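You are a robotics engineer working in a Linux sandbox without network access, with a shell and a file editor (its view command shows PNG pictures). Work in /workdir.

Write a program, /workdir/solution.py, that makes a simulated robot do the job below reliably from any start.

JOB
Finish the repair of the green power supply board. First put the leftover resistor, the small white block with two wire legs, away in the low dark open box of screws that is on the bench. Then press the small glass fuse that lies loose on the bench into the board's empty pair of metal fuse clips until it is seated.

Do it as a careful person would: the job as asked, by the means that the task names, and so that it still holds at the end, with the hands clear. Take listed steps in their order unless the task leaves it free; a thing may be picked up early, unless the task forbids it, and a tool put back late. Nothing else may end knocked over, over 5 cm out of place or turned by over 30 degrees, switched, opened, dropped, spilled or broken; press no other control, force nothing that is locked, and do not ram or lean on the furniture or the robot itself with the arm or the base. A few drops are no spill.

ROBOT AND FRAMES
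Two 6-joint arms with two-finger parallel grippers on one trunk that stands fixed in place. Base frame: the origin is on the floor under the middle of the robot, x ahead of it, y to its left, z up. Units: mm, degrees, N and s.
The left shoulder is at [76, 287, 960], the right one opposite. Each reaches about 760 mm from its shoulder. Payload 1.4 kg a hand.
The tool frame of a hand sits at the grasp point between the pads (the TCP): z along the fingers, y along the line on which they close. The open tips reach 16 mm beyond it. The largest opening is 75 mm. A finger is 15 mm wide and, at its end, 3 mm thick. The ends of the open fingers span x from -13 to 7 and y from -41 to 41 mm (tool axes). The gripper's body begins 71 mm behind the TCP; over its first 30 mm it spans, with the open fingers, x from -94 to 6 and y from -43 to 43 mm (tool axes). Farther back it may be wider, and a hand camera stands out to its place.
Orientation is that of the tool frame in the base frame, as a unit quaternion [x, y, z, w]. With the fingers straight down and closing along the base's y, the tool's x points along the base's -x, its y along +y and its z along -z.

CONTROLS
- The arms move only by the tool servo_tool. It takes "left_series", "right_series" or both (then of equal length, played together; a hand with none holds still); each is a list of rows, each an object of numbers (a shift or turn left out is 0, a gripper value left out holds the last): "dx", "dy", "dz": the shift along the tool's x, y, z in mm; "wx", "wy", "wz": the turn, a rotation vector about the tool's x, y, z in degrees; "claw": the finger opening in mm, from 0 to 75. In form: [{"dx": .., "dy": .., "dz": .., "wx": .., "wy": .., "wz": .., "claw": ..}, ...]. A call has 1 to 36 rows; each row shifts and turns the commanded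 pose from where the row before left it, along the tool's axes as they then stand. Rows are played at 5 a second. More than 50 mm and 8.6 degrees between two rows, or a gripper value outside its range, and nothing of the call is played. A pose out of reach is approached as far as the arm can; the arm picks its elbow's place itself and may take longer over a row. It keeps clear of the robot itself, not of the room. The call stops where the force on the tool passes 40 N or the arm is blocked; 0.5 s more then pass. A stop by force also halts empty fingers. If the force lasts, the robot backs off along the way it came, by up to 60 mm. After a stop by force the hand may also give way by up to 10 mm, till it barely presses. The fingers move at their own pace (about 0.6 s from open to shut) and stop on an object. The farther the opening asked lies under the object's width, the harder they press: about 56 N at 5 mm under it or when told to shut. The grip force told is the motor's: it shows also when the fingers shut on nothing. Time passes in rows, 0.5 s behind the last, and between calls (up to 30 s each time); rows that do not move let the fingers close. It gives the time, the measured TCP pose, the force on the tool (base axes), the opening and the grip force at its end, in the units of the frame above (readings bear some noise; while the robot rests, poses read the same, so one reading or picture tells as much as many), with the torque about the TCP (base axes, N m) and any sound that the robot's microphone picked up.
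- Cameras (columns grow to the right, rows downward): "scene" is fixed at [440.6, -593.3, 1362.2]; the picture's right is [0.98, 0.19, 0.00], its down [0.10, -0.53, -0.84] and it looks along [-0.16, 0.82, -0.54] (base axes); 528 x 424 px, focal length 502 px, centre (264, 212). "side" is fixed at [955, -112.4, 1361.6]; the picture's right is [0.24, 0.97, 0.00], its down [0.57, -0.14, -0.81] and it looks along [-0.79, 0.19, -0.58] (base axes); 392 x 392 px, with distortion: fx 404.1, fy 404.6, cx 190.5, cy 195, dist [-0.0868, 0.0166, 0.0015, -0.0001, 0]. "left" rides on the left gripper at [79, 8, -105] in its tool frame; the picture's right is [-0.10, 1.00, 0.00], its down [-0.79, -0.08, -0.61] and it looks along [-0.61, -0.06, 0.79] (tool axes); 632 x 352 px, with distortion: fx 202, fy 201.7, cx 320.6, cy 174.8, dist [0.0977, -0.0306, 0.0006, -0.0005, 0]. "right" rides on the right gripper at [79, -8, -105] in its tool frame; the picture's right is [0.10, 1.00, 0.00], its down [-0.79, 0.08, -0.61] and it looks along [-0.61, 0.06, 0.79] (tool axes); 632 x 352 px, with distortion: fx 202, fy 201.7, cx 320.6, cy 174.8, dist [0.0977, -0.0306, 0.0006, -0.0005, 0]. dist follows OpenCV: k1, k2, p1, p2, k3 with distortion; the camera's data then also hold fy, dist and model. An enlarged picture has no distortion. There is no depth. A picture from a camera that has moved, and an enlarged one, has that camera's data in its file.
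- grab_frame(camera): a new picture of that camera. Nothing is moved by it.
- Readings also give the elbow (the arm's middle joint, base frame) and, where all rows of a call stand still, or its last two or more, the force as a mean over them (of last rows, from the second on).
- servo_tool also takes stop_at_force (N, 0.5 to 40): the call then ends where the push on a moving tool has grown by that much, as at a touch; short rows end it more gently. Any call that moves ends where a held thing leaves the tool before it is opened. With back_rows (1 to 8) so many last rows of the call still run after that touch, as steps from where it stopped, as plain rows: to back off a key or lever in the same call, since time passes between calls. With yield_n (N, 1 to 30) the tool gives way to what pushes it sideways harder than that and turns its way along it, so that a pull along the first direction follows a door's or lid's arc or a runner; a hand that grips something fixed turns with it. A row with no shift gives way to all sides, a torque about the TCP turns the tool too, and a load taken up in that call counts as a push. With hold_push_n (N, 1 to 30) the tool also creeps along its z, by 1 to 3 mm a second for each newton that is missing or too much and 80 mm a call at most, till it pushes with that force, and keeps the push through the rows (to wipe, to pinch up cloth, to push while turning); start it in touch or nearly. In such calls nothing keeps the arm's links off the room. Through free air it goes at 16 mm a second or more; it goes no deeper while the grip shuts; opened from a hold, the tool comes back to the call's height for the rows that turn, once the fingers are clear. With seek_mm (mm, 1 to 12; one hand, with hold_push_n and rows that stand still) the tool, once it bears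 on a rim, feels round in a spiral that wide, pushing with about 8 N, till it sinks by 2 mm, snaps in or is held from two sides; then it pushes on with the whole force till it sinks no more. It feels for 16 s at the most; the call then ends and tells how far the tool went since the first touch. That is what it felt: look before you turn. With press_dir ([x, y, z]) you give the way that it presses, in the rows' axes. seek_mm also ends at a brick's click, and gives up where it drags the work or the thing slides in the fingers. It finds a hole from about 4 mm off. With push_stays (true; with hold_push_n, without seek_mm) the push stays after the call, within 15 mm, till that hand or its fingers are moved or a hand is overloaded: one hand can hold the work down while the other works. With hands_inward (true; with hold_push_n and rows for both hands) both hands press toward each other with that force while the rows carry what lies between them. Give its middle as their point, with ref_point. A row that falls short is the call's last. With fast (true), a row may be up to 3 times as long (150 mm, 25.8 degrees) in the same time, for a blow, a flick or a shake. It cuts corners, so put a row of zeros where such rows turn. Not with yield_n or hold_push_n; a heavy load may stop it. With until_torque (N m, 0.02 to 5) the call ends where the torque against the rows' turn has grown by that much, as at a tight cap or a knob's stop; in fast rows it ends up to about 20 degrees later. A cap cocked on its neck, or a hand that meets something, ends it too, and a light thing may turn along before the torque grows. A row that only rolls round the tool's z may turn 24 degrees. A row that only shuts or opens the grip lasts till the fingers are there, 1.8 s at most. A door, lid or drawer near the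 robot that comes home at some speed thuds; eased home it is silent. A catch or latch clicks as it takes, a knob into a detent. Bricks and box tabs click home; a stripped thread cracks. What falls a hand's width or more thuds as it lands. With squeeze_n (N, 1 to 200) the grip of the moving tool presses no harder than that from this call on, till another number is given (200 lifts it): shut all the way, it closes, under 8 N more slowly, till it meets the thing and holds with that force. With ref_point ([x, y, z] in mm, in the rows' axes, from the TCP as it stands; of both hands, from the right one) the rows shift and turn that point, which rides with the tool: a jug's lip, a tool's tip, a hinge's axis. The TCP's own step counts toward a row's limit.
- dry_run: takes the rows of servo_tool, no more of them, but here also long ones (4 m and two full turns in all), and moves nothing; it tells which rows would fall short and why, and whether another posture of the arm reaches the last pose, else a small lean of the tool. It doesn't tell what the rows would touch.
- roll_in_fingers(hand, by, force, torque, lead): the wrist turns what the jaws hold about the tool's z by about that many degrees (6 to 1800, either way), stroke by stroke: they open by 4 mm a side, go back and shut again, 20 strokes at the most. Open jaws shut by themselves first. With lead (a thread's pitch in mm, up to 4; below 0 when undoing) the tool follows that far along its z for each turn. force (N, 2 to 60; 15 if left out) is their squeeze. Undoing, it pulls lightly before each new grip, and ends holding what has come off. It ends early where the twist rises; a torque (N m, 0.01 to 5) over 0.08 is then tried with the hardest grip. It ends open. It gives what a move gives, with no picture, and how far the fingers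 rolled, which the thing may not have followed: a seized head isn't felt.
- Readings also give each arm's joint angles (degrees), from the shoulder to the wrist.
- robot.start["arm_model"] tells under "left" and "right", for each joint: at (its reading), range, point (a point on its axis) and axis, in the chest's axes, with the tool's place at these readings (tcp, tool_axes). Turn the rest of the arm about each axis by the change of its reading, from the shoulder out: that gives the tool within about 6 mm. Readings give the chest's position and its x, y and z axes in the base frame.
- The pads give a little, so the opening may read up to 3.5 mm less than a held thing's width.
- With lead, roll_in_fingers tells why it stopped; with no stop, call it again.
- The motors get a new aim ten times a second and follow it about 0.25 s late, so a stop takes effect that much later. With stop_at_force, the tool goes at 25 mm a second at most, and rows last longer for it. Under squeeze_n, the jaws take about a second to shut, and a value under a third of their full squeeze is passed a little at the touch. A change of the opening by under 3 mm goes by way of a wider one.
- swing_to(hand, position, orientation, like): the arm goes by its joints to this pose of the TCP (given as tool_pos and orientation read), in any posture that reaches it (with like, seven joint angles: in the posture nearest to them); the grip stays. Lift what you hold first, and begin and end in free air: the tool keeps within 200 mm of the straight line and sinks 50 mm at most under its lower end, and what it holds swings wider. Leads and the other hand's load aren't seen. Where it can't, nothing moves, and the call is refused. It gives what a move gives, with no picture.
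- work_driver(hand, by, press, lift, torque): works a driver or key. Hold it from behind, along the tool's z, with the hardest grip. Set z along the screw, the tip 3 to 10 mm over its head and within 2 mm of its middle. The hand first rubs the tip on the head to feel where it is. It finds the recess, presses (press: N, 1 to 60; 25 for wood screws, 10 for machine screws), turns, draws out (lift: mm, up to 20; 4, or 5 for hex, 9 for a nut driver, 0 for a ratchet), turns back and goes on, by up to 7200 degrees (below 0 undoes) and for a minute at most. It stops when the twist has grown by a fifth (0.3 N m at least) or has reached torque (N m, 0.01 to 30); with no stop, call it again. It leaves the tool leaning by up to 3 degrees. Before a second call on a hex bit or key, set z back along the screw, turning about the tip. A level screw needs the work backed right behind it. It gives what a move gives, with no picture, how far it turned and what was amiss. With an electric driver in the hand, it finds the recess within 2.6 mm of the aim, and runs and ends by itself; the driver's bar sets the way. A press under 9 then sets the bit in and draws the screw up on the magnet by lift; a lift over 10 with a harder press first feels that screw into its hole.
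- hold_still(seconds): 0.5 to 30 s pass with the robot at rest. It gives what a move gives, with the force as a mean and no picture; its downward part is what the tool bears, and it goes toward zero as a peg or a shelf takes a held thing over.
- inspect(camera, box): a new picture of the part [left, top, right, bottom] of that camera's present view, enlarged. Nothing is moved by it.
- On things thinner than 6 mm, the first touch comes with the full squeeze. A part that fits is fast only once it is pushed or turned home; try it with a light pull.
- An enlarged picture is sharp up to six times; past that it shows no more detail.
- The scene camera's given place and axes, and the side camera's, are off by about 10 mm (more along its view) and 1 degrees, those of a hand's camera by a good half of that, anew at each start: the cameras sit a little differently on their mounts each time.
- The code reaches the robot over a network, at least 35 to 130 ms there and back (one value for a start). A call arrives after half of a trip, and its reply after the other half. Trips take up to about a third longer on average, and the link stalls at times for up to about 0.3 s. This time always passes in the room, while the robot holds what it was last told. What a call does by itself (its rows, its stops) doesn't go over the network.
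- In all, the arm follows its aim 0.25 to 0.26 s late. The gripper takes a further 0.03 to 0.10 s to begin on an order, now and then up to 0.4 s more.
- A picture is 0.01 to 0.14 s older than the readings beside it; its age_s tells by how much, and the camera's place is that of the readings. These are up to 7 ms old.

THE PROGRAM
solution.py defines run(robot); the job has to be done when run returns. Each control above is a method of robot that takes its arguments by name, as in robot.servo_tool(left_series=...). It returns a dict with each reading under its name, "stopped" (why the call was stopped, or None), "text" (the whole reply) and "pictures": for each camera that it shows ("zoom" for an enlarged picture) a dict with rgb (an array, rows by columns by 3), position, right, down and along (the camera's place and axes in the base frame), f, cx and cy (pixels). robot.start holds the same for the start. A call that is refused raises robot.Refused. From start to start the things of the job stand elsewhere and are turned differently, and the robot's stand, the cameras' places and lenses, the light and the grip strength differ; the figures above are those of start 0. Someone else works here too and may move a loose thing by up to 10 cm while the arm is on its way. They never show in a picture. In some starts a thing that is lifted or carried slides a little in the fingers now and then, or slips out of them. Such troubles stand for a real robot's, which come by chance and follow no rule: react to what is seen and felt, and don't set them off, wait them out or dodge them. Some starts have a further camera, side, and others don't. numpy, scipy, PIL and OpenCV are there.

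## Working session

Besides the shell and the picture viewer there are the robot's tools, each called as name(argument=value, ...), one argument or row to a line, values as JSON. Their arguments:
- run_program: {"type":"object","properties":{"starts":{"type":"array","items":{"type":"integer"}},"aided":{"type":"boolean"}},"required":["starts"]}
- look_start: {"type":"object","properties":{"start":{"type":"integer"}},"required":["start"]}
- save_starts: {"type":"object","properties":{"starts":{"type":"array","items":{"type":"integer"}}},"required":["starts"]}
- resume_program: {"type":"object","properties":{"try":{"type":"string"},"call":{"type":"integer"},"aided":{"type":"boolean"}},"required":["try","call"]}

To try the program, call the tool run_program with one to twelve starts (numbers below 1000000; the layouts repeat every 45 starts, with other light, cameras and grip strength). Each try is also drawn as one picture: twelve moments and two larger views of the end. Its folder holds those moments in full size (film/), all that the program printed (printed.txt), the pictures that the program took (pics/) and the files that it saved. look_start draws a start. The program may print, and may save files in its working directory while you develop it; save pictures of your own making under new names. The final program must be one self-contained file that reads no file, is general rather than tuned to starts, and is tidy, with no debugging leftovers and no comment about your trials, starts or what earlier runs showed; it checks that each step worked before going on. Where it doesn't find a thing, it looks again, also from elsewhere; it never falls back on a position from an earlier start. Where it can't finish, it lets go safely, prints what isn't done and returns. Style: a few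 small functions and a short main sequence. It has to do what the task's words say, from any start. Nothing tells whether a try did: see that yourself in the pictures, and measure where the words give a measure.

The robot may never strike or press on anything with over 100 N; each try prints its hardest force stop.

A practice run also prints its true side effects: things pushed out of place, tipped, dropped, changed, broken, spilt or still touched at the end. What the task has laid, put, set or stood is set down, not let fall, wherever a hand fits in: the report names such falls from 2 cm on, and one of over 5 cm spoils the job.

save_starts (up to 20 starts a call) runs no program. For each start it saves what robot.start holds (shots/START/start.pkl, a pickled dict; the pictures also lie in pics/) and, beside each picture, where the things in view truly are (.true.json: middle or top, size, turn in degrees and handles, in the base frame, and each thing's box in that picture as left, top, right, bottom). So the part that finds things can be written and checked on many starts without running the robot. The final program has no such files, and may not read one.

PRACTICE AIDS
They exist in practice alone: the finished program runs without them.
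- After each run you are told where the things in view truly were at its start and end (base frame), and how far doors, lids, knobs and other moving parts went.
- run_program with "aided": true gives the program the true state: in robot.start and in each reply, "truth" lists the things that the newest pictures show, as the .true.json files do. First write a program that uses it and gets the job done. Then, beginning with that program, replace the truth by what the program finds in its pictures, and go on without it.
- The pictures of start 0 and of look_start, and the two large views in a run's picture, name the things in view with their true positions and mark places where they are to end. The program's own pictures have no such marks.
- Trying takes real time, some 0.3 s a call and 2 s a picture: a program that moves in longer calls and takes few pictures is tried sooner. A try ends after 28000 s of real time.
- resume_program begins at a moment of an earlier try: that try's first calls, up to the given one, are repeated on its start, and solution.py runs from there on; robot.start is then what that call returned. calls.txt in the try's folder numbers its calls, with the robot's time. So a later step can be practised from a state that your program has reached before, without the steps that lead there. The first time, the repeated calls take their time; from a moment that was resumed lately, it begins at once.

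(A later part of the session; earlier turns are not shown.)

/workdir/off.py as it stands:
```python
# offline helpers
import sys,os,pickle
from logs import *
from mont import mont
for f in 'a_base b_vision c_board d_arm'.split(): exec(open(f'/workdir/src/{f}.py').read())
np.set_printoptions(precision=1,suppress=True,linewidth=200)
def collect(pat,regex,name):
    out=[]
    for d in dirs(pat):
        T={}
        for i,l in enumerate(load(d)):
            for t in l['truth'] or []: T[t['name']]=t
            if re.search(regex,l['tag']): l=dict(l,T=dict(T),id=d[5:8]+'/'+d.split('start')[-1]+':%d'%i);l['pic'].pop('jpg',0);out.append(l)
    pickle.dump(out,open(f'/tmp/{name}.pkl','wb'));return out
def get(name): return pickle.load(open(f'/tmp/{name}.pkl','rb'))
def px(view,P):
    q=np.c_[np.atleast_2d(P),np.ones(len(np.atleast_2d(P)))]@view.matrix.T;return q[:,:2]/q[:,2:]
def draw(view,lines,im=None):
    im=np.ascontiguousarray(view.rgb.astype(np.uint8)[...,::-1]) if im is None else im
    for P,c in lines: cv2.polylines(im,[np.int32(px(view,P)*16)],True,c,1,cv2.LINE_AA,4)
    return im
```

```bash
cd /workdir; sed -n 66,135p v/t0.txt | cut -c1-175; grep -n "look \(6[0-9]\|7[0-3]\) " runs/050_start0/trace.txt | sed -E 's/\(.*(\(. fuse[^)]*\)).*/\1/' | cut -c1-160
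```

```text
t78.2 go d[161.1 -29.9 -115.4] g[160.3 -30.3 -111.3] z889.1 F[-6.1 1.2 0.9] w55.1 |#43 FINGER 0.88 [418.6 -427.5 881.4] yaw -179.4 moved [9.2 2.8 -7.4] tool [-2.2 2.8 23.4]
#43 FINGER 0.88 [418.7 -427.5 881.2] yaw -179.3 moved [0.1 0. -0.2] tool [-2.3 2.8 23.6]
t81.4 go d[-30.9 369.7 81.7] g[-29.4 370.7 75.2] z963.5 F[-4.2 -3.2 -3.4] w55.1 | #45 B25 tip[-97.9 64.5 147.5] [-0.5 -2.5 -37.7]
t84.0 go d[-9.9 -110.6 6.3] g[-7.2 -109.7 9.5] z973.2 F[-0.2 0.4 -0.6] w55.1 |#47 FUSE 0.52 [435.4 -179.2 791.9] yaw 89.1 moved [-3.6 5.8 9.3] tool [-54.5 -8.2 197.5]
t87.3 go d[55.6 -9.9 -69.6] g[55. -9.6 -67.8] z903.7 F[1.6 0.9 0.9] w24.0 |#48 FUSE 0.53 [438.5 -184.7 793.5] yaw 88.6 moved [3.1 -5.5 1.6] tool [55.7 -4.9 114.6]
t88.5 go d[4.1 0.4 -65.8] g[7.6 1.2 -58.1] z845.2 F[4.6 0.8 1.5] w24.0 |#49 GLASS 0.52 [437.3 -169. 773.4] yaw 87.5 moved [-0.9 9. -9.2] tool [27.9 5.1 84.6]
#50 GLASS 0.53 [437.4 -165. 769.1] yaw 88.0 moved [-0.5 11.9 -13.5] tool [25.7 5.1 90.1]
t89.5 lower d[-1.7 -1.4 -12. ] g[-1.2 -0.5 -10.4] z834.1 F[0.8 0. 3. ] w24.0 |#51 GLASS 0.55 [437.7 -164.9 769.8] yaw 88.5 moved [-0.5 11.7 -12.8] tool [20.6 3.3 80.1]
t90.4 lower d[-0.7 -1.1 -11.5] g[-1.3 -1.3 -13.3] z820.8 F[0.5 0.7 2.1] w24.0 |#52 GLASS 0.58 [438.2 -165.6 771.6] yaw 88.2 moved [-0.2 11.1 -11. ] tool [13.8 0.4 66.5]
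t91.2 lower d[0.6 -0.4 -8.2] g[0.9 -0.7 -7.6] z813. F[1.7 0.4 1.3] w24.0 |#53 GLASS 0.62 [438. -171.2 777.1] yaw 87.9 moved [-0.6 5.8 -5.5] tool [13.2 0.3 52.6]
t92.1 lower d[0.4 -0.2 -6.3] g[2.3 -0.4 -7.1] z806. F[-0.3 0.3 1.1] w24.0 |#54 GLASS 0.62 [438.2 -168.3 775.4] yaw 87.9 moved [-0.1 8.9 -7.2] tool [8.3 1.7 48.8]
t93.0 lower d[-0.4 0.2 -4.5] g[0.6 0.1 -3.8] z802.2 F[-0.4 1.3 0.7] w24.0 |#55 GLASS 0.65 [438.1 -167. 774.8] yaw 87.5 moved [-0.5 9.8 -7.8] tool [5.9 1.9 45.9]
t93.9 lower d[-0.4 0.1 -3.5] g[-0.2 -0.4 -3.6] z798.2 F[-0.2 0.2 1.9] w24.0 |#56 GLASS 0.66 [437.7 -165.3 773.8] yaw 87.5 moved [-0.9 11.3 -8.8] tool [2.9 1.1 43.7]
t94.7 lower d[0. 0.3 -3. ] g[1.7 -0. -2.5] z795.1 F[-3.2 -0.1 1.9] w24.0 |#57 GLASS 0.64 [438.1 -165.2 773.6] yaw 88.6 moved [-0.2 11.3 -9. ] tool [1.7 1.9 40.8]
t95.6 lower d[-0.4 -0. -3. ] g[0.2 -0.3 -1.9] z792.4 F[-0.7 0.4 1.3] w24.0 |#58 GLASS 0.65 [438.3 -169.1 777.3] yaw 88.1 moved [-0.4 7.9 -5.3] tool [2.9 1.1 34.4]
t96.5 lower d[-0.2 0.6 -3. ] g[-0.1 0.1 -3.2] z789.4 F[0.5 -0.2 2.5] w24.0 |#59 GLASS 0.67 [438.2 -163. 773.4] yaw 87.4 moved [-0.4 13.2 -9.2] tool [-2.3 0.8 37.3]
t97.3 lower d[0.2 0.6 -3. ] g[1.2 0.3 -2. ] z787.2 F[-0.7 -0.5 1.6] w24.0 |#60 GLASS 0.68 [437.9 -162.8 773.7] yaw 87.5 moved [-0.8 13.1 -8.9] tool [-3.2 1.6 34.8]
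t100.0 press d[0. 0. 0.] g[1.6 0.2 -4.9] z782.1 F[-0.4 0.4 6.1] w24.0 {push: 3} |#61 GLASS 0.69 [437.9 -163.3 774.3] yaw 87.4 moved [-0.7 12.3 -8.3] tool [-4.6 2.4 29.3]
t100.8 lift d[4.3 1.4 14. ] g[0.6 -0.4 4.3] z786.2 F[-5.2 -0.9 0.2] w24.0
t101.6 lift d[0. 0. 19.9] g[-3.1 -0.9 8.8] z795. F[-1.5 -0.3 -2.8] w24.0
t102.4 lift d[0. 0. 11.1] g[0.9 0.7 13.5] z808.5 F[-1.7 -0.6 -2.6] w24.0
t103.9 grip d[0. 0. 0.] g[0.5 0.6 1.1] z809.6 F[1.7 -0.2 -1.6] w13.9 |#62 GLASS 0.62 [438. -166. 774.9] yaw 88.5 moved [-0.8 13. -9.8] tool [8.3 -0. 53.2]
t104.8 lower d[0.4 -0.5 -6.1] g[3.2 0.1 -0.3] z809.3 F[1.1 0.8 0.8] w13.9 |#63 GLASS 0.62 [438. -165.7 773.9] yaw 87.7 moved [-0.6 11.5 -10.8] tool [8.5 3.5 54. ]
t105.7 lower d[-1.3 -1. -6.1] g[1.2 -0.4 -2.6] z806.9 F[3.9 1.7 1.1] w13.9 |#64 GLASS 0.62 [438.1 -168.3 776.2] yaw 88.1 moved [-0.7 9.8 -8.6] tool [9. 4. 48.4]
t106.5 lower d[-1.6 -1.2 -5.4] g[-1. -0.7 -3.8] z802.9 F[-0.2 0. 2. ] w13.9 |#65 GLASS 0.63 [438. -166.9 774.9] yaw 87.7 moved [-0.8 11.5 -9.8] tool [6. 2.8 46.9]
t107.4 lower d[-0.8 -1.1 -4.4] g[-0.2 -0.8 -3.4] z799.5 F[0.4 1.7 1.6] w13.9 |#66 GLASS 0.64 [438.2 -168.9 776.7] yaw 87.6 moved [-0.4 10. -8. ] tool [5.3 1.7 41.8]
t108.3 lower d[-0.4 -0.8 -3.6] g[0.1 -1.2 -4.2] z795.5 F[-1. 0. 1.] w13.9 |#67 GLASS 0.65 [438.4 -168.9 776.4] yaw 87.3 moved [-0.3 10.2 -8.3] tool [2.5 1. 38.5]
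t109.1 lower d[-0. -0.5 -3. ] g[1. -0.7 -3.2] z792.1 F[-0.8 1. 1.7] w13.9 |#68 GLASS 0.65 [438.5 -166.4 775.2] yaw 88.0 moved [-0.4 13.5 -9.6] tool [-1.3 1.6 37.8]
t110.0 lower d[-0.2 0. -3. ] g[0.8 0. -2.9] z789. F[-0.3 0.4 1.5] w13.9 |#69 GLASS 0.66 [438.5 -168.5 776.7] yaw 88.2 moved [-0.6 11.1 -8. ] tool [-1.2 1.6 32.5]
t110.9 lower d[-0.4 -0.2 -3. ] g[0. -1.1 -2.6] z786.1 F[-0.7 0.1 1.2] w13.9 |#70 GLASS 0.68 [438.6 -168.2 777.4] yaw 87.7 moved [-0.5 11.7 -7.4] tool [-3.2 0.9 30.2]
t111.7 lower d[-0. 0.7 -3. ] g[1. 0.2 -2.9] z783.4 F[1.9 0.5 1.7] w13.9 |#71 GLASS 0.73 [438.7 -172.8 779.9] yaw 87.0 moved [-0.4 6.3 -4.9] tool [-1.5 1. 22.8]
t114.4 press d[0. 0. 0.] g[0.3 0. -1.2] z781.6 F[-0.3 0.5 7. ] w14.1 {push: 3} |#72 GLASS 0.72 [438.6 -171.8 779.2] yaw 87.0 moved [-0.4 8.4 -5.5] tool [-2.6 0.9 22.9]
t116.7 grip d[0. 0. 0.] g[2.7 1.5 4.3] z786. F[-1.6 -0.5 7. ] w0.0 {'squeeze_n': 4}
t118.0 grip d[0. 0. 0.] g[0.1 0. -0.1] z785.9 F[-2.4 -0.7 6.7] w0.0 {'squeeze_n': 20}
t120.0 grip d[0. 0. 0.] g[1. 0.5 2.2] z788.1 F[-0.3 -0.1 0.9] w13.9
!! Trying again, as the fingers did not get the fuse.
t120.8 lift d[4.3 1.3 14. ] g[-0.7 -0.8 -1. ] z787.1 F[-2.2 -0.4 1.3] w13.9
t121.9 lift d[0. 0. 67.9] g[-1.3 0.1 59.2] z846.3 F[-2. -0.4 -2.5] w13.9
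t122.7 lift d[0. 0. 8.7] g[-0.3 -0.1 7.1] z853.4 F[-0.2 0.2 -2.1] w13.9
t123.7 go d[-0.1 0. 46.6] g[-0.7 0.5 45.9] z899.3 F[-0.8 0.1 -1.3] w13.9
t126.7 go d[5.5 81.1 69.9] g[5.9 79.8 79.9] z979.9 F[-1.3 -0.8 -0.6] w13.9 |#74 FUSE 0.63 [434.6 -171.9 783. ] yaw 82.0 moved [0.6 7.1 0.4] tool [40.9 -77. 207.3]
t129.9 go d[-10.7 -70.1 -85.9] g[-12.4 -69.9 -90.7] z888.2 F[5.8 2.1 1.4] w24.0 |#75 FUSE 0.52 [435.2 -183.9 793.9] yaw 83.3 moved [0.6 -12. 10.8] tool [52.7 -7.1 99.1]
t131.0 go d[3.5 -6.3 -48.9] g[5.9 -5.3 -39.7] z848.4 F[1.4 0. 2.7] w24.0 |#76 GLASS 0.50 [436. -166.5 771.4] yaw 83.2 moved [0.2 11.5 -12.8] tool [28.1 5.2 90.5]
#77 GLASS 0.50 [436. -165.9 770.7] yaw 83.2 moved [0.3 11.4 -13.6] tool [27.8 5.3 91.4]
t132.0 lower d[-1.7 -2. -12. ] g[-1.5 -3.1 -13.3] z835. F[1.9 0.3 1.9] w24.0 |#78 GLASS 0.54 [436.6 -165.1 771. ] yaw 83.3 moved [1. 12.1 -13.3] tool [19. 2.4 80.7]
t132.9 lower d[-0.2 -0.4 -11.4] g[0.2 -0.2 -11.8] z823.3 F[-1.7 -0.6 1.9] w24.0 |#79 GLASS 0.59 [436.4 -167.6 774.1] yaw 83.3 moved [0.4 10. -10.1] tool [15.2 1.6 66. ]
t133.8 lower d[-0. -0.6 -8.4] g[2. -1.2 -7.5] z815.7 F[-0.5 -0.1 1.6] w24.0 |#80 GLASS 0.61 [436.5 -164.7 772.1] yaw 83.4 moved [0.6 13.3 -12.1] tool [9.3 3.2 62.4]
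t134.6 lower d[-0.8 0.1 -6.5] g[-0.4 -0.3 -6.4] z809.2 F[0.5 0.9 1.1] w24.0 |#81 GLASS 0.64 [436.6 -168. 775.5] yaw 83.4 moved [0.5 10. -8.7] tool [8. 1.5 52. ]
t135.5 lower d[-0.1 0.1 -4.8] g[1.8 1.3 -4.3] z804.7 F[3.2 0.4 1. ] w24.0 |#82 GLASS 0.64 [436.3 -166.5 775.3] yaw 82.5 moved [0.2 11.7 -9. ] tool [5.9 3.2 48.3]
t136.3 lower d[-1. 0. -3.7] g[-0.9 -0.3 -3. ] z801.5 F[0.5 -0.5 1.6] w24.0 |#83 GLASS 0.64 [436.6 -164.9 774.6] yaw 83.6 moved [0.7 12.5 -9.7] tool [3.2 1.5 46.7]
t137.2 lower d[-0. 0.3 -3. ] g[1.4 0.7 -2.6] z798.6 F[0.5 -0.2 1.8] w24.0 |#84 GLASS 0.65 [436.3 -166. 775.7] yaw 82.8 moved [0.2 11. -8.6] tool [3.2 2.4 42.6]
t138.1 lower d[-0.6 0. -3. ] g[-0.6 0.4 -3.5] z795. F[-0.3 0.2 1.8] w24.0 |#85 GLASS 0.65 [436.2 -168. 777.9] yaw 83.4 moved [0.3 9.1 -6.4] tool [3.1 1.3 36.1]
t139.0 lower d[-0.2 0. -3. ] g[0.2 -0.3 -3.6] z791.2 F[0.1 -1.2 2.3] w24.0 |#86 GLASS 0.68 [436.5 -164. 775.2] yaw 83.4 moved [0.7 12.6 -9.1] tool [-1.2 1. 37. ]
t139.8 lower d[0.1 0.2 -3. ] g[0.2 0.3 -1.9] z789.3 F[1. -0.2 2.1] w24.0 |#87 GLASS 0.68 [436.3 -163.3 775.1] yaw 82.9 moved [0.4 13.3 -9.2] tool [-2.5 0.8 35.3]
t142.5 press d[0. 0. 0.] g[1.5 -0.3 -6.8] z782.2 F[-1.2 -0.4 5.7] w24.0 {push: 3} |#88 GLASS 0.70 [436.4 -167.7 777.7] yaw 83.2 moved [0.8 8.7 -6.6] tool [-2.3 1.1 24.9]
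t143.4 lift d[4.3 1.4 14. ] g[-1.9 -0.5 2.1] z784.2 F[-2.9 -0.7 0.4] w24.0
t144.2 lift d[0. 0. 22.] g[-1.3 -0.7 15.9] z800.1 F[0.1 -0.2 -2.5] w24.0
t144.9 lift d[0. 0. 8.] g[1.6 0.7 8.9] z809. F[0.2 -0.2 -3.5] w24.0
t146.7 grip d[0. 0. 0.] g[1.3 0.3 2. ] z811. F[2.2 0.5 -1.4] w13.9 |#89 GLASS 0.60 [436.2 -164.6 774.2] yaw 82.8 moved [0.3 14.1 -10.6] tool [7.1 0.5 55.4]
t147.6 lower d[0.4 0.1 -6.3] g[3.9 0.4 0.3] z810.8 F[0.4 -0.1 1.1] w13.9 |#90 GLASS 0.60 [436.1 -167.1 775.4] yaw 82.7 moved [0.4 9.6 -9.4] tool [9.4 4.2 53.2]
t148.4 lower d[-1.7 -0.6 -6.3] g[1.3 0.6 -2.5] z808. F[0.9 -0.3 3.1] w13.9 |#91 GLASS 0.60 [435.8 -165.3 774.8] yaw 82.9 moved [-0.1 12.6 -10. ] tool [8.1 5.7 51.4]
t149.3 lower d[-2.4 -0.8 -5.6] g[-2.1 -0.9 -6.6] z801.2 F[1. 0.4 1.8] w13.9 |#92 GLASS 0.64 [436.4 -164.8 774.9] yaw 82.6 moved [0.7 12.3 -10. ] tool [3.8 2.5 46.1]
t150.1 lower d[-0.6 -0.3 -4. ] g[-0.6 -0.3 -3.8] z797.4 F[0.3 -0.6 2.3] w13.9 |#93 GLASS 0.65 [436.5 -164.9 775.2] yaw 83.0 moved [0.7 12.4 -9.6] tool [2. 1.3 42.5]
t151.0 lower d[-0. -0.2 -3.1] g[0.2 -0.9 -2.9] z794.6 F[0.4 -0.6 1.4] w13.9 |#94 GLASS 0.66 [436.7 -165.1 775.3] yaw 82.9 moved [0.8 12.4 -9.6] tool [0.4 0.7 40.1]
t151.9 lower d[0.3 -0.2 -3. ] g[-0.2 -0.2 -3.6] z791.1 F[-1. -0.1 2.1] w13.9 |#95 GLASS 0.68 [436.6 -168.5 777.8] yaw 83.2 moved [0.5 9.5 -7. ] tool [0.7 -0.3 33.2]
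t152.8 lower d[0.7 -0.2 -3. ] g[1.3 0.3 -1.9] z789.1 F[-3.1 -0.1 2. ] w13.9 |#96 GLASS 0.69 [436.9 -167.3 777. ] yaw 83.0 moved [0.9 11.1 -7.8] tool [-0.6 0.6 32.1]
t153.7 lower d[0.2 -0.5 -3. ] g[0.8 0.2 -3.3] z785.5 F[0.2 -0.4 1.3] w13.9 |#97 GLASS 0.70 [436.5 -170. 779.1] yaw 82.6 moved [0.1 8.4 -5.7] tool [-0.2 0.9 26.1]
t154.6 lower d[-0.2 -0.5 -3. ] g[0.3 0. -2.9] z782.6 F[0.3 1.3 1.8] w13.9 |#98 GLASS 0.73 [436.6 -168.1 778.3] yaw 82.9 moved [0.5 10.4 -6.6] tool [-2.4 0.8 24.7]
t157.2 press d[0. 0. 0.] g[0.5 -0.4 -0.4] z782.1 F[-0.8 0.6 6.4] w14.1 {push: 3} |#99 GLASS 0.73 [436.7 -167.5 777.1] yaw 82.8 moved [0.6 10.7 -7.7] tool [-3. 1. 25.6]
t158.1 lift d[4.3 1.4 14. ] g[-1.3 -1.3 2.9] z784.8 F[-2.8 0.7 -1.5] w13.9
200:  look 60 set_down.lower.track_r [ 438.8 -175.9  782.6] 6 [(' fuse', [440.0, -180.0, 783.0], -90.0, 0)
203:  look 61 pick_up.set_down.track_r [ 438.6 -175.5  782.6] 6 [(' fuse', [440.0, -180.0, 783.0], -90.0, 0)
209:  look 62 set_down.lower.track_r [ 438.7 -179.1  784.7] 6 [(' fuse', [440.0, -180.0, 783.0], -90.0, 0)
212:  look 63 set_down.lower.track_r [ 438.6 -177.3  784.7] 6 [(' fuse', [440.0, -180.0, 783.0], -90.0, 0)
215:  look 64 set_down.lower.track_r [ 438.8 -178.1  784.7] 6 [(' fuse', [440.0, -180.0, 783.0], -90.0, 0)
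218:  look 65 set_down.lower.track_r [ 438.8 -178.4  784.7] 6 [(' fuse', [440.0, -180.0, 783.0], -90.0, 0)
221:  look 66 set_down.lower.track_r [ 438.6 -178.9  784.7] 6 [(' fuse', [440.0, -180.0, 783.0], -90.0, 0)
224:  look 67 set_down.lower.track_r [ 438.7 -179.1  784.7] 6 [(' fuse', [440.0, -180.0, 783.0], -90.0, 0)
227:  look 68 set_down.lower.track_r [ 438.9 -179.9  784.7] 6 [(' fuse', [440.0, -180.0, 783.0], -90.0, 0)
230:  look 69 set_down.lower.track_r [ 439.1 -179.6  784.7] 6 [(' fuse', [440.0, -180.0, 783.0], -90.0, 0)
233:  look 70 set_down.lower.track_r [ 439.1 -179.9  784.7] 6 [(' fuse', [440.0, -180.0, 783.0], -90.0, 0)
236:  look 71 set_down.lower.track_r [ 439.1 -179.1  784.7] 6 [(' fuse', [440.0, -180.0, 783.0], -90.0, 0)
239:  look 72 pick_up.set_down.track_r [ 439.  -180.3  784.7] 6 [(' fuse', [440.0, -180.0, 783.0], -90.0, 0)
250:  look 73 approach.locate.search_r [ 470. -100.  780.] 2 [(' fuse', [437.0, -180.0, 783.0], -95.0, 90)
```

```bash
cd /workdir; cat sh.py; python sh.py 050/0:48,61,71,72,73,74,99,110 2 1.0
```

```text
# sh.py run:idx run:idx ... [cols] [scale]: pictures with fitted axes
exec(open('off.py').read())
A=sys.argv[1:];sc=float(A.pop());cols=int(A.pop());ims=[];C={}
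for a in A:
    r,I=a.split(':');d='runs/%s_start%s'%tuple(r.split('/'));L=C.setdefault(d,None) or load(d);C[d]=L
    for i in map(int,I.split(',')):
        l=L[i];v=View(l['pic'],l['camera']);ln=[]
        for f in l['fits'][-1:]:
            h={'BOX':(51.5,28),'RESISTOR':(27,4.5),'BOARD':(9.5,3)}.get(f[0],(10,2.6))
            ln.append((at(f[3],[(a*h[0],b*h[1],0) for a,b in((1,1),(1,-1),(-1,-1),(-1,1))]),(0,0,255)))
        im=draw(v,ln);cv2.putText(im,'%s:%d %s'%(r,i,' '.join('%.2f'%f[4] for f in l['fits'][-1:])),(5,25),0,.8,(0,255,255),2);ims.append(cv2.resize(im,None,fx=sc,fy=sc,interpolation=cv2.INTER_AREA))
while len(ims)%cols: ims.append(ims[0]*0)
cv2.imwrite('v/a.png',np.vstack([np.hstack(ims[k:k+cols]) for k in range(0,len(ims),cols)]))
```

View /workdir/v/a.png

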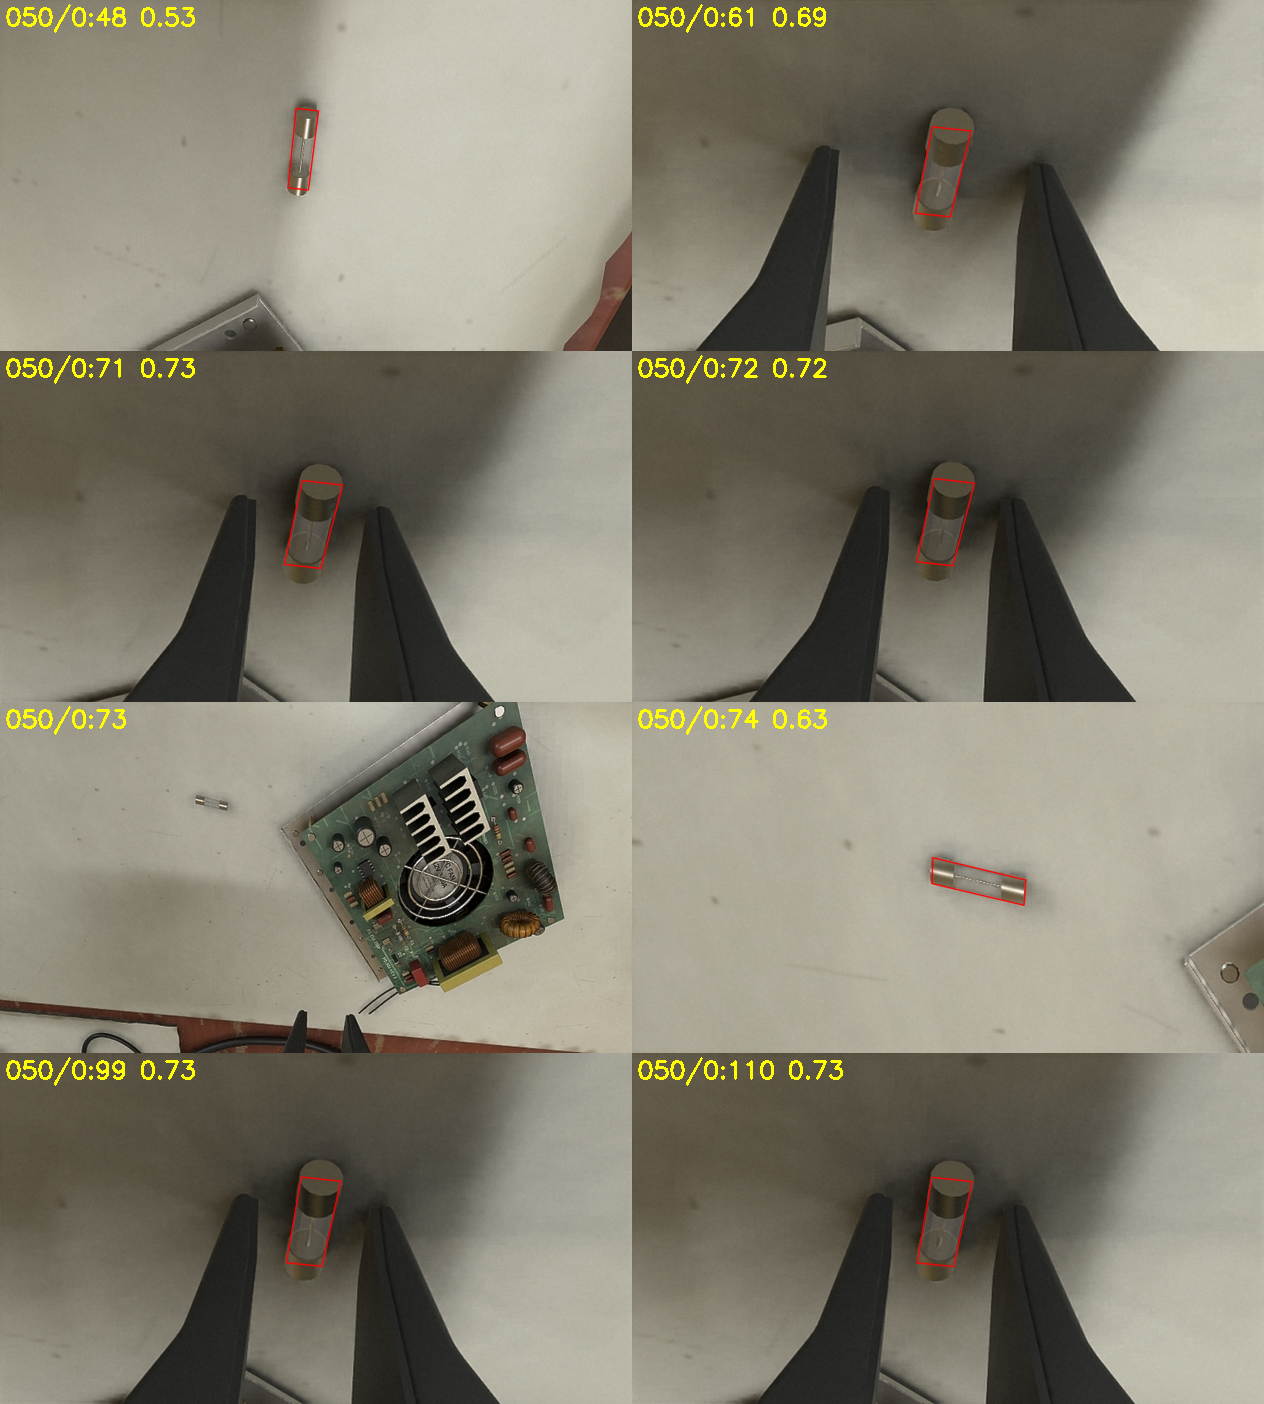

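```bash
cd /workdir; sed -n '205,345p' v/t0.txt | grep -v "GLASS 0.[0-9]* \[4[0-9][0-9].[0-9]* -4" | sed -E 's/F\[[^ ]* [^ ]* +([^]]*)\]/F\1/; s/ yaw [-0-9.]* moved \[[^]]*\]//' | cut -c1-170 | awk '!/^t[0-9.]* lift/' | head -80
```

```text
t234.6 lower d[-0.6 -0.4 -3. ] g[-0.9 -0.5 -3.1] z832.9 F2.3 w0.7 | #152 B24 tip[-2.5 0.1 12.9] [-1.3 -23.3 -0.3]
t236.6 stroke d[-4. -2.4 -14.3] g[0.2 -0.6 -7.8] z825. F2.1 w0.7
!! The clips did not snap; taking the fuse out again.
t240.2 go d[0. -0. 44.] g[0.7 0. 42.9] z898.9 F-1.7 w0.7
 #155 B27 tip[1.3 0. 93.6] [-1.3 -23.3 -0.2]
t243.0 lower d[-1.8 -1.4 -12. ] g[-1.8 -1.6 -13.4] z900.2 F2.4 w10.7 | #156 B26 tip[-1.3 0.5 79.3] [-1.1 -22.7 -0.2]
t244.1 lower d[-0.4 -0.7 -12. ] g[0.8 -0.4 -9.9] z889.8 F0.1 w10.7 | #157 B27 tip[-1. 0.5 69.5] [-1.1 -22.9 -0.2]
t245.2 lower d[-0.6 -0.8 -12. ] g[-1.2 -1.8 -12.6] z877. F0.9 w10.7 | #158 B26 tip[-3.1 0.9 56.4] [-1.1 -22.7 -0.2]
t246.3 lower d[0.6 -0.2 -12. ] g[0.6 0.6 -8.1] z868.8 F1.4 w10.7 | #159 B24 tip[-2.1 0.6 48.5] [-1.2 -23.1 -0.2]
t247.4 lower d[0. -0.5 -10.5] g[1.5 0.3 -6. ] z862.8 F1.1 w10.7 | #160 B24 tip[-0.5 0.4 42.7] [-1.3 -23.8 -0.2]
t248.4 lower d[-0.8 -0.9 -9.1] g[-0.9 -0.7 -8.9] z853.7 F1.4 w10.7 | #161 B24 tip[-1.5 0.6 33.7] [-1.3 -23.9 -0.2]
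t249.5 lower d[-0.3 -0.6 -6.8] g[-0.1 -0.4 -5.8] z848. F2.1 w10.7 | #162 B22 tip[-1.7 0.6 28.2] [-1.3 -23.9 -0.2]
t250.6 lower d[-0.2 -0.6 -5.4] g[-0.2 -0.4 -5.2] z842.7 F1.4 w10.7 | #163 B23 tip[-2. 0.5 22.7] [-1.4 -23.9 -0.2]
t251.7 lower d[-0.1 -0.4 -4. ] g[0.4 -0.6 -3.3] z839.5 F1.6 w10.7 | #164 B23 tip[-1.7 0.5 19.2] [-1.3 -24. -0.1]
t252.7 lower d[-0.2 -0.5 -3.2] g[-0.5 -0.6 -3. ] z836.1 F2.2 w10.7 | #165 B23 tip[-2.1 0.5 16.3] [-1.4 -24.1 -0.1]
t253.8 lower d[-0. -0.4 -3. ] g[-0. -0.4 -2.2] z833.8 F1.8 w10.7 | #166 B23 tip[-2.6 0.5 13.9] [-1.4 -24. -0.1]
t254.9 lower d[0.2 -0.2 -3. ] g[0.5 -0.3 -3.7] z830.2 F1.4 w10.7 | #167 B23 tip[-2.2 0.4 10.2] [-1.3 -24. -0.1]
t255.9 lower d[-0. -0.3 -3. ] g[-0.7 -1. -4.2] z825.9 F2.  w10.7 | #168 B19 tip[-3.1 0.5 5.8] [-1.3 -23.8 -0.1]
t257.8 grip d[0. 0. 0.] g[0.3 -0.6 -0.5] z825.4 F1.  w0.0 {'squeeze_n': 4}
t259.1 grip d[0. 0. 0.] g[0.1 0. 0. ] z825.4 F2.  w0.0 {'squeeze_n': 20} | #169 B20 tip[-2.9 0.1 5.3] [-1.3 -23.9 -0.1]
t263.2 grip d[0. 0. 0.] g[0.7 0.6 1. ] z853.2 F-0.3 w11.1 | #170 B24 tip[-1.3 -0.9 32.4] [-1. -22.6 0.1]
t264.3 lower d[-0.9 -0. -6.5] g[-0.7 -0.2 -3.8] z849.3 F-0.1 w11.1 | #171 B23 tip[-2.2 -0.8 28.7] [-1. -22.7 0.1]
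t265.3 lower d[-0.4 0.2 -5.5] g[1.5 0.4 -1.2] z848.1 F0.4 w11.1 | #172 B22 tip[-0.7 -1. 27.7] [-1.1 -23.1 0.1]
t266.4 lower d[-1.3 -0.2 -5.3] g[-1.1 -1.2 -5.6] z842.5 F0.6 w11.1 | #173 B23 tip[-2.5 -0.8 21.9] [-1.2 -23. 0.1]
t267.5 lower d[-0.3 0.4 -3.9] g[0. 0.6 -1.4] z840.8 F0.6 w11.1 | #174 B23 tip[-2.1 -0.9 20.5] [-1.2 -23.2 0.1]
t268.5 lower d[-0.5 0.3 -3.5] g[-0.5 -0.1 -3.5] z837.3 F0.2 w11.1 | #175 B22 tip[-2.6 -0.7 17. ] [-1.2 -23.3 0.1]
t269.6 lower d[-0.2 0.3 -3. ] g[0.1 -0. -1.9] z835.4 F0.9 w11.1 | #176 B22 tip[-2.4 -0.7 14.9] [-1.2 -23.4 0.1]
t270.7 lower d[-0.3 0.3 -3. ] g[0.5 -0.5 -1.6] z833.7 F0.8 w11.1 | #177 B22 tip[-2.3 -0.7 13.2] [-1.2 -23.6 0.1]
t271.7 lower d[-0.4 0.3 -3. ] g[0.2 0.3 -1.3] z832.1 F1.7 w11.1 | #178 B22 tip[-1.8 -0.8 11.8] [-1.3 -23.8 0.1]
t272.7 lower d[-0.6 0.1 -3. ] g[-0. 0.2 -1.4] z830.6 F2.3 w11.1 | #179 B22 tip[-1.5 -0.8 10.5] [-1.3 -24. 0.1]
t273.8 lower d[-0.8 0. -3. ] g[-0.3 -0.4 -2.4] z828. F1.4 w11.1 | #180 B21 tip[-2.1 -0.6 7.7] [-1.2 -23.9 0.1]
t274.8 lower d[-0.4 0.1 -3. ] g[-0. -0.6 -3.5] z824.4 F2.8 w11.1 | #181 B20 tip[-2.6 -0.5 4.6] [-1.4 -24.1 0. ]
t276.7 grip d[0. 0. 0.] g[1.6 1.2 1.4] z825.7 F1.4 w0.0 {'squeeze_n': 4}
t278.0 grip d[0. 0. 0.] g[-0.1 0. 0. ] z825.7 F3.1 w0.0 {'squeeze_n': 20} | #182 B20 tip[-1.7 2.4 5.4] [-1.1 -24.7 0.5]
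t281.9 grip d[0. 0. 0.] g[0.6 0.6 1.2] z853.7 F-1.6 w11.1 | #183 B26 tip[-5.6 3.1 32.9] [-0.7 -22.3 0.5]
t283.0 lower d[2.6 -0.4 -6.6] g[1.7 -0.2 0.3] z853.9 F-0.6 w11.1 | #184 B25 tip[-4.3 2.8 33.7] [-0.9 -22.7 0.5]
t284.0 lower d[1.9 -0.7 -6.8] g[4.2 1.5 0.7] z854.5 F1.  w11.1 | #185 B24 tip[0.2 2. 34.6] [-1. -23.6 0.5]
t285.1 lower d[-0.6 -2. -7. ] g[1.2 -0.1 -5.3] z849.1 F1.6 w11.1 | #186 B22 tip[1.2 1.5 28.8] [-1. -24. 0.5]
t286.1 lower d[-1.2 -2.1 -5.6] g[-0.7 -2. -5.3] z843.4 F1.6 w11.1 | #187 B23 tip[-0.9 0.8 23.3] [-1.1 -23.9 0.4]
t287.2 lower d[-0.5 -1. -4.2] g[-0.1 -0.8 -2.9] z840.1 F1.9 w11.1 | #188 B23 tip[-1. 0.8 19.7] [-1.1 -24. 0.4]
t288.2 lower d[-0.4 -0.9 -3.3] g[-0.8 -0.8 -3.7] z836.1 F1.3 w11.1 | #189 B22 tip[-2.1 1. 16. ] [-1.1 -23.9 0.5]
t289.2 lower d[0.2 -0.6 -3. ] g[0.9 -1.7 -2.1] z833.9 F1.2 w11.1 | #190 B22 tip[-2.6 -0.6 13.7] [-1.2 -24. 0.4]
t290.3 lower d[-0.2 0.3 -3. ] g[0.9 -0.5 -3.6] z830.1 F2.  w11.1 | #191 B20 tip[-2.3 -1.7 10.2] [-1.2 -24. 0.4]
t291.3 lower d[-0.7 0.7 -3. ] g[-0.4 -0.3 -2.1] z827.9 F2.6 w11.1 | #192 B19 tip[-2.5 -1.6 8. ] [-1.2 -24.1 0.4]
t292.4 lower d[-0.6 0.8 -3. ] g[0.1 0.2 -2.5] z825.2 F2.3 w11.1 | #193 B21 tip[-2.3 -1.7 5.1] [-1.2 -24.1 0.4]
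t294.2 grip d[0. 0. 0.] g[0.6 -0.3 0.3] z825.2 F2.6 w0.0 {'squeeze_n': 4}
t295.6 grip d[0. 0. 0.] g[0. 0. 0.1] z825.3 F1.8 w0.0 {'squeeze_n': 20} | #194 B21 tip[-2. -1.8 5.3] [-1.2 -24.3 0.3]
t299.7 grip d[0. 0. 0.] g[0.1 -0.2 0.4] z850.9 F-2.3 w11.1 | #195 B25 tip[-2.5 -1.8 30.3] [-0.9 -22.6 0.4]
t300.7 lower d[-0.6 0.8 -5.9] g[1.2 1.6 0.3] z851. F-0.1 w11.1 | #196 B23 tip[-0.3 -2.1 30.6] [-0.9 -23.1 0.3]
t301.8 lower d[-1.8 0.2 -6. ] g[-1.2 -0.4 -4.6] z846.2 F1.3 w11.1 | #197 B22 tip[-1.3 -1.8 25.6] [-0.9 -23.1 0.3]
t302.9 lower d[-1.2 0.4 -4.8] g[-1.4 -0.5 -5.5] z840.7 F2.3 w11.1 | #198 B22 tip[-2.6 -1. 20.3] [-0.9 -23.1 0.3]
t304.0 lower d[-0.4 0.5 -3.4] g[-0.1 0.2 -1.8] z838.7 F0.6 w11.1 | #199 B22 tip[-2.7 -1. 18.2] [-0.9 -23.2 0.3]
t305.0 lower d[-0.3 0.5 -3. ] g[-0. -0.3 -1.7] z836.8 F1.2 w11.1 | #200 B22 tip[-2.6 -0.9 16.2] [-1. -23.3 0.3]
t306.1 lower d[-0.3 0.5 -3. ] g[0.4 1. -0.9] z835.4 F1.1 w11.1 | #201 B23 tip[-1.5 -0. 15.1] [-0.9 -23.6 0.4]
t307.1 lower d[-0.5 -0.4 -3. ] g[-0.5 1.3 -1.1] z834.1 F1.8 w11.1 | #202 B22 tip[-1.4 1.3 13.8] [-0.9 -23.7 0.4]
t308.1 lower d[-0.1 -1.1 -3. ] g[-0.2 -1. -2.6] z831.3 F1.2 w11.1 | #203 B22 tip[-2.1 1.4 11.2] [-0.9 -23.7 0.4]
t309.1 lower d[0.3 -0.8 -3. ] g[0.3 -0.2 -1.9] z829.2 F1.9 w11.1 | #204 B21 tip[-2. 1.4 9.1] [-1. -23.8 0.4]
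t310.1 lower d[0.3 -0.9 -3. ] g[1.3 -1.5 -0.6] z828.4 F1.  w11.1 | #205 B19 tip[-1.6 1.4 7.7] [-1. -24. 0.4]
t311.2 lower d[0.1 -1. -3. ] g[-0.3 -0.2 -2.3] z825.4 F2.3 w11.1 | #206 B19 tip[-2.1 1.5 5.4] [-1. -24. 0.4]
t313.0 grip d[0. 0. 0.] g[1.1 0.5 0.2] z825.4 F1.8 w0.0 {'squeeze_n': 4}
t314.3 grip d[0. 0. 0.] g[0.2 0.1 0. ] z825.4 F2.5 w0.0 {'squeeze_n': 20} | #207 B22 tip[-1.8 1.3 5.2] [-1.4 -24.5 -0.4]
t318.4 grip d[0. 0. 0.] g[0. 0.1 0.2] z852.2 F-2.2 w11.1 | #208 B26 tip[-4.5 1.7 31.2] [-1. -22.6 -0.4]
t319.6 lower d[1.6 -0.1 -6.2] g[0.8 2. 0.2] z852. F-0.9 w11.1 | #209 B24 tip[-2.7 1.3 31.6] [-1.1 -22.9 -0.4]
t320.6 lower d[0.6 -0.5 -6.3] g[2.6 -0.2 0.6] z852.6 F0.9 w11.1 | #210 B24 tip[-0.1 0.8 32.2] [-1.2 -23.5 -0.4]
t321.7 lower d[-0.9 -1.2 -6.4] g[0.7 0.2 -4. ] z848.4 F1.5 w11.1 | #211 B22 tip[0.8 0.5 28.2] [-1.3 -23.9 -0.4]
t322.8 lower d[-1.4 -1.5 -5.4] g[-1.6 -1.3 -5.6] z842.5 F1.5 w11.1 | #212 B23 tip[-1.5 0.6 22.2] [-1.3 -23.8 -0.4]
t323.8 lower d[-0.3 -0.7 -3.9] g[1.1 -0.7 -2. ] z840.3 F0.8 w11.1 | #213 B22 tip[-0.5 -0.4 20.1] [-1.4 -24.1 -0.4]
t324.9 lower d[-1.1 -0.5 -3.4] g[-2.5 -1.3 -4.6] z835.4 F0.3 w11.1 | #214 B23 tip[-3.1 0.1 15. ] [-1.3 -23.8 -0.4]
t325.9 lower d[0.3 0.2 -3. ] g[1.3 0.2 -0.5] z834.6 F2.9 w11.1 | #215 B22 tip[-1.6 -0.2 14.7] [-1.4 -24.2 -0.4]
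t327.0 lower d[-0.5 -0.2 -3. ] g[0.8 -0.1 -2.4] z832.2 F0.7 w11.1 | #216 B22 tip[-1.1 -0.4 12.2] [-1.4 -24.2 -0.4]
t328.1 lower d[-0.8 -0.3 -3. ] g[-1.2 -1.2 -4.4] z828. F0.5 w11.1 | #217 B21 tip[-2.9 -0. 7.7] [-1.3 -24. -0.4]
t329.1 lower d[0.2 0.2 -3. ] g[0.4 0.1 -1.4] z826.4 F2.  w11.1 | #218 B20 tip[-2.6 -0.1 6.3] [-1.4 -24.1 -0.4]
t331.2 grip d[0. 0. 0.] g[-0.3 -0.9 -2.1] z824.2 F1.3 w4.6 {'squeeze_n': 4}
t332.5 grip d[0. 0. 0.] g[0. 0. -0.1] z824.1 F1.  w4.1 {'squeeze_n': 20} | #219 B20 tip[-3.2 -0.1 3.8] [-1.3 -24.1 -0.4]
t336.7 go d[0. -0. 31.8] g[-1.7 -0.9 24.5] z892.7 F-3.5 w4.1
t337.5 go d[-8. -3. 11.8] g[-5.9 -2.7 14.2] z906.9 F-0.3 w4.1 | #220 B28 tip[-4.8 -0.5 86. ] [-0.9 -22.5 -0.3] fuse [2.3 -0.5 86.6] [-0.3 -2.3]
t338.8 go d[-2.1 0.8 -36.6] g[-2.9 -0.2 -31.8] z874.8 F1.  w4.1 | #221 B27 tip[-7.5 0. 54.2] [-0.9 -22.4 -0.2] fuse [-0.4 0. 54.8] [-0.2 -2.4]
 #222 B27 tip[-7.5 0. 54.2] [-0.8 -22.3 -0.2] fuse [-0.4 -0. 54.7] [-0.2 -2.4]
t340.2 lower d[0.2 0.1 -6.7] g[0.2 -0.3 -4.5] z870.1 F1.2 w4.1 | #223 B26 tip[-7.3 -0.1 49.6] [-0.9 -22.5 -0.2] fuse [-0.2 -0.1 50.2] [-0.2 -2.2]
t341.2 lower d[0.1 0.1 -5.5] g[1.4 1.2 -1.4] z868.4 F1.7 w4.1 | #224 B24 tip[-5.4 -0.4 48.2] [-1. -23. -0.2] fuse [1.7 -0.4 48.9] [-0.2 -1.7]
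```

```bash
cd /workdir; sed -n '160,206p' v/t0.txt | sed -E 's/F\[[^ ]* [^ ]* +([^]]*)\]/F\1/; s/ yaw [-0-9.]* moved \[[^]]*\]//' | cut -c1-170 | awk '!/^t[0-9.]* lift/' | tail -32;  echo ....; sed -n '345,427p' v/t0.txt | sed -E 's/F\[[^ ]* [^ ]* +([^]]*)\]/F\1/; s/ yaw [-0-9.]* moved \[[^]]*\]//' | cut -c1-170 | awk '/GLASS/{print} /^t[0-9.]* lift/{if(p)print p; p=""; next} {p=$0}' | head -20; grep -n "fuse_shift" -A1 runs/050_start0/trace.txt | cut -c1-250
```

```text
#122 GLASS 0.59 [495.9 -44.5 845.5] tool [3.7 -0. 14.2] | #123 B22 tip[-1.8 0.8 22.6] [-1. -23.2 -0.2] fuse [0.5 0.8 25.5] [-0.2 -0.3]
t194.4 lower d[0.1 -0.6 -4.5] g[0.7 0.1 -2.3] z840.2 F2.1 w4.2 | #124 B21 tip[-0.9 0.7 20.2] [-1. -23.4 -0.2] fuse [1.5 0.7 23.1] [-0.2 -0.1]
t195.5 lower d[-0.4 -0.9 -3.9] g[0.3 -1.3 -4.1] z835.9 F2.1 w4.2 | #125 B22 tip[-1.7 0.8 15.4] [-1. -23.4 -0.2] fuse [0.6 0.8 18.3] [-0.2 -0.1]
t196.6 lower d[-0. -0.6 -3. ] g[-1. -0.4 -2.9] z832.1 F1.2 w4.2 | #126 B21 tip[-3.1 1.1 12.4] [-1. -23.2 -0.2] fuse [-0.7 1.1 15.3] [-0.2 -0.3]
t197.7 lower d[0.7 -0.3 -3. ] g[0.9 -0.1 -2.4] z829.8 F1.1 w4.2 | #127 B21 tip[-2.3 0.9 10. ] [-1. -23.3 -0.2] fuse [-0. 0.9 12.9] [-0.2 -0.2]
t198.8 lower d[0.3 -0.4 -3. ] g[1.4 -0.2 -2.5] z827.4 F2.5 w4.2 | #128 B22 tip[-1. 0.7 7.4] [-1.1 -23.4 -0.2] fuse [1.3 0.7 10.3] [-0.2 -0.1]
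t199.9 lower d[-0.4 -0.8 -3. ] g[0.5 -0.8 -2.3] z825.1 F2.  w4.2 | #129 B19 tip[-1.3 0.1 5.1] [-1.1 -23.6 -0.2] fuse [1. 0.1 8. ] [-0.2 0. ]
t201.8 grip d[0. 0. 0.] g[-0.8 -0.9 -2.1] z822.7 F0.8 w15.1
t206.9 grip d[0. 0. 0.] g[0.1 -0.3 0.9] z854.5 F-2.  w0.7 | #130 B24 tip[-2.8 -0.3 34.1] [-0.9 -21.5 -0.3]
t208.2 lower d[0.1 0.2 -5.3] g[1.5 1. 0.3] z854.9 F-0.1 w0.7 | #131 B24 tip[-1.2 -0.6 34.3] [-1. -21.9 -0.3]
t209.3 lower d[-0.9 -0.2 -5.3] g[-0.6 -1.3 -5.3] z849.6 F-0.1 w0.7 | #132 B24 tip[-2.1 -0.4 29.3] [-1. -21.9 -0.3]
t210.4 lower d[-0.4 0. -4.1] g[0.9 0.5 -2. ] z847.8 F1.2 w0.7 | #133 B23 tip[-1. -0.6 27.6] [-1. -22.3 -0.3]
t211.5 lower d[-0.9 -0.3 -3.7] g[0.2 -0.9 -2.7] z845.2 F0.3 w0.7 | #134 B23 tip[-1.3 -0.5 24.9] [-1. -22.4 -0.3]
t212.6 lower d[-0.7 -0.2 -3. ] g[-1.6 -0.4 -3.7] z841.4 F0.4 w0.7 | #135 B25 tip[-3. -0.2 21.3] [-1. -22.2 -0.3]
t213.7 lower d[0.2 0.3 -3. ] g[0.9 0.1 -0.4] z840.9 F1.  w0.7 | #136 B22 tip[-1.8 -0.4 20.7] [-1.1 -22.5 -0.3]
t214.8 lower d[-0.5 -0.1 -3. ] g[-0.2 -0.3 -3. ] z837.8 F1.1 w0.7 | #137 B23 tip[-2.2 -0.3 17.8] [-1.1 -22.6 -0.3]
t215.9 lower d[-0.3 0.1 -3. ] g[-1.2 -0.8 -2.8] z834.7 F1.  w0.7 | #138 B23 tip[-3.2 -0.1 14.6] [-1.1 -22.5 -0.3]
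t217.0 lower d[0.3 0.3 -3. ] g[0.8 0.4 0.4] z834.7 F0.8 w0.7 | #139 B24 tip[-2.3 -0.2 14.6] [-1.1 -22.7 -0.3]
t218.1 lower d[-0.2 0. -3. ] g[0.8 0.6 -1.2] z833.3 F1.2 w0.7 | #140 B23 tip[-1.3 -0.4 13.1] [-1.2 -23. -0.3]
t219.2 lower d[-0.8 -0.3 -3. ] g[-0.2 -0.9 -2.6] z830.2 F1.9 w0.7 | #141 B24 tip[-2. -0.3 10.3] [-1.2 -23. -0.3]
t221.2 stroke d[-3.2 -1.7 -9.3] g[-0.4 -0.2 -3.1] z826.9 F0.7 w0.7
t224.8 lower d[1.4 0.8 -6.3] g[1.1 0.3 -0.2] z858.6 F-1.  w0.7 | #143 B24 tip[-3.8 0.1 38.5] [-0.9 -21.8 -0.2]
t225.9 lower d[0.7 0.4 -6.4] g[3.1 2. 0.9] z859.2 F0.5 w0.7 | #144 B24 tip[0.1 -0.6 39.3] [-1.1 -22.7 -0.3]
t227.0 lower d[-1.5 -0.7 -6.6] g[-0.8 -1.1 -6.1] z852.9 F1.4 w0.7 | #145 B24 tip[-1. -0.3 32.6] [-1.1 -22.7 -0.3]
t228.1 lower d[-0.8 -0.4 -4.9] g[0.3 0.5 -3.3] z849.2 F2.  w0.7 | #146 B23 tip[-0.5 -0.4 29.3] [-1.2 -23. -0.3]
t229.2 lower d[-1.1 -0.5 -4.1] g[-1.4 -1.2 -5.1] z844.1 F1.3 w0.7 | #147 B25 tip[-2.7 0.1 23.9] [-1.2 -22.8 -0.3]
t230.2 lower d[0.1 0. -3. ] g[0.4 0.2 -1.6] z842. F1.6 w0.7 | #148 B24 tip[-2.4 0. 22.1] [-1.2 -22.9 -0.3]
t231.3 lower d[-0. -0. -3.] g[0.7 -0.4 -1. ] z840.9 F1.5 w0.7 | #149 B25 tip[-1.8 -0.1 21.1] [-1.3 -23.2 -0.3]
t232.4 lower d[-0.4 -0.2 -3. ] g[-0.7 -0.8 -2.7] z838. F1.9 w0.7 | #150 B24 tip[-2.7 0.1 17.9] [-1.2 -23. -0.2]
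t233.5 lower d[0.1 -0. -3. ] g[1.1 0.6 -1.7] z836.2 F1.6 w0.7 | #151 B24 tip[-1.4 -0.1 16.4] [-1.3 -23.3 -0.3]
t234.6 lower d[-0.6 -0.4 -3. ] g[-0.9 -0.5 -3.1] z832.9 F2.3 w0.7 | #152 B24 tip[-2.5 0.1 12.9] [-1.3 -23.3 -0.3]
t236.6 stroke d[-4. -2.4 -14.3] g[0.2 -0.6 -7.8] z825. F2.1 w0.7
....
#268 GLASS 0.47 [501.3 -47.6 847.3] tool [-1. -0.1 17.6] | #269 B24 tip[-7.9 -0.5 25.4] [-0.7 -22.8 0.3] fuse [0.2 -0.5 27. ] [0.2 -1.9]
t398.8 lower d[-1.4 -0.5 -3. ] g[1.5 1.7 -3.8] z823.3 F2.6 w4.1 | #279 B19 tip[-2.9 -0.3 3.4] [-0.9 -25.2 0.5] fuse [5. -0.3 5.3] [0.4 0.5]
#288 GLASS 0.46 [500.5 -47.2 845.4] tool [-1.1 -0.1 17.6] | #289 B23 tip[-8.1 0.7 23.5] [-0.5 -22.7 0.5] fuse [-0. 0.6 25.1] [0.4 -2.1]
t420.3 lower d[-2.1 -1.2 -3. ] g[0.8 0.1 -2.4] z823.4 F2.8 w4.1 | #299 B19 tip[-2.7 -0.3 3. ] [-0.7 -25.5 0.7] fuse [5.3 -0.3 5. ] [0.6 0.8]
#309 GLASS 0.45 [501.6 -47.1 847.6] tool [-1.2 -0.1 17.6] | #310 B25 tip[-6.9 0.1 25.8] [-0.3 -23.4 0.7] fuse [1.3 0.2 27.6] [0.7 -1.4]
t441.2 lower d[-2.1 -1.3 -3. ] g[0.9 0.6 -2.3] z823.4 F3.6 w4.1 | #319 B19 tip[-2.7 -0.4 2.9] [-0.4 -25.7 1. ] fuse [5.4 -0.3 5.1] [0.9 1. ]
#330 GLASS 0.46 [500.6 -48.3 846.9] tool [-1.2 -0.1 17.6] | #331 B26 tip[-7.9 -0.3 25.2] [-0.2 -23.6 1. ] fuse [0.3 -0.2 27. ] [0.9 -1.2]
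t462.1 lower d[-2. -1.2 -3. ] g[1. 0.5 -2.6] z823.4 F3.2 w4.1 | #339 B19 tip[-2.8 -0.4 3. ] [-0.3 -25.4 1.2] fuse [5.3 -0.3 5.2] [1.1 0.7]
514:  look 154 take_from_clips.fuse_shift_r [495.6 -43.3 824.8] 6 [('istor', [456.0, 225.0, 787.0], -159.0, 0), ('crews', [457.0, 226.0, 806.0], -160.0, 0), ('board', [459.0, -29.0, 813.0], 40.0, 0), (' fuse', [501.0, -51.0, 819.0], -140.0, 90)]
515-   #154 GLASS 0.59 [497.5 -41.7 826.6] yaw 39.4 moved [1.9 1.7 1.8] tool [40.4  2.  96.4]
```

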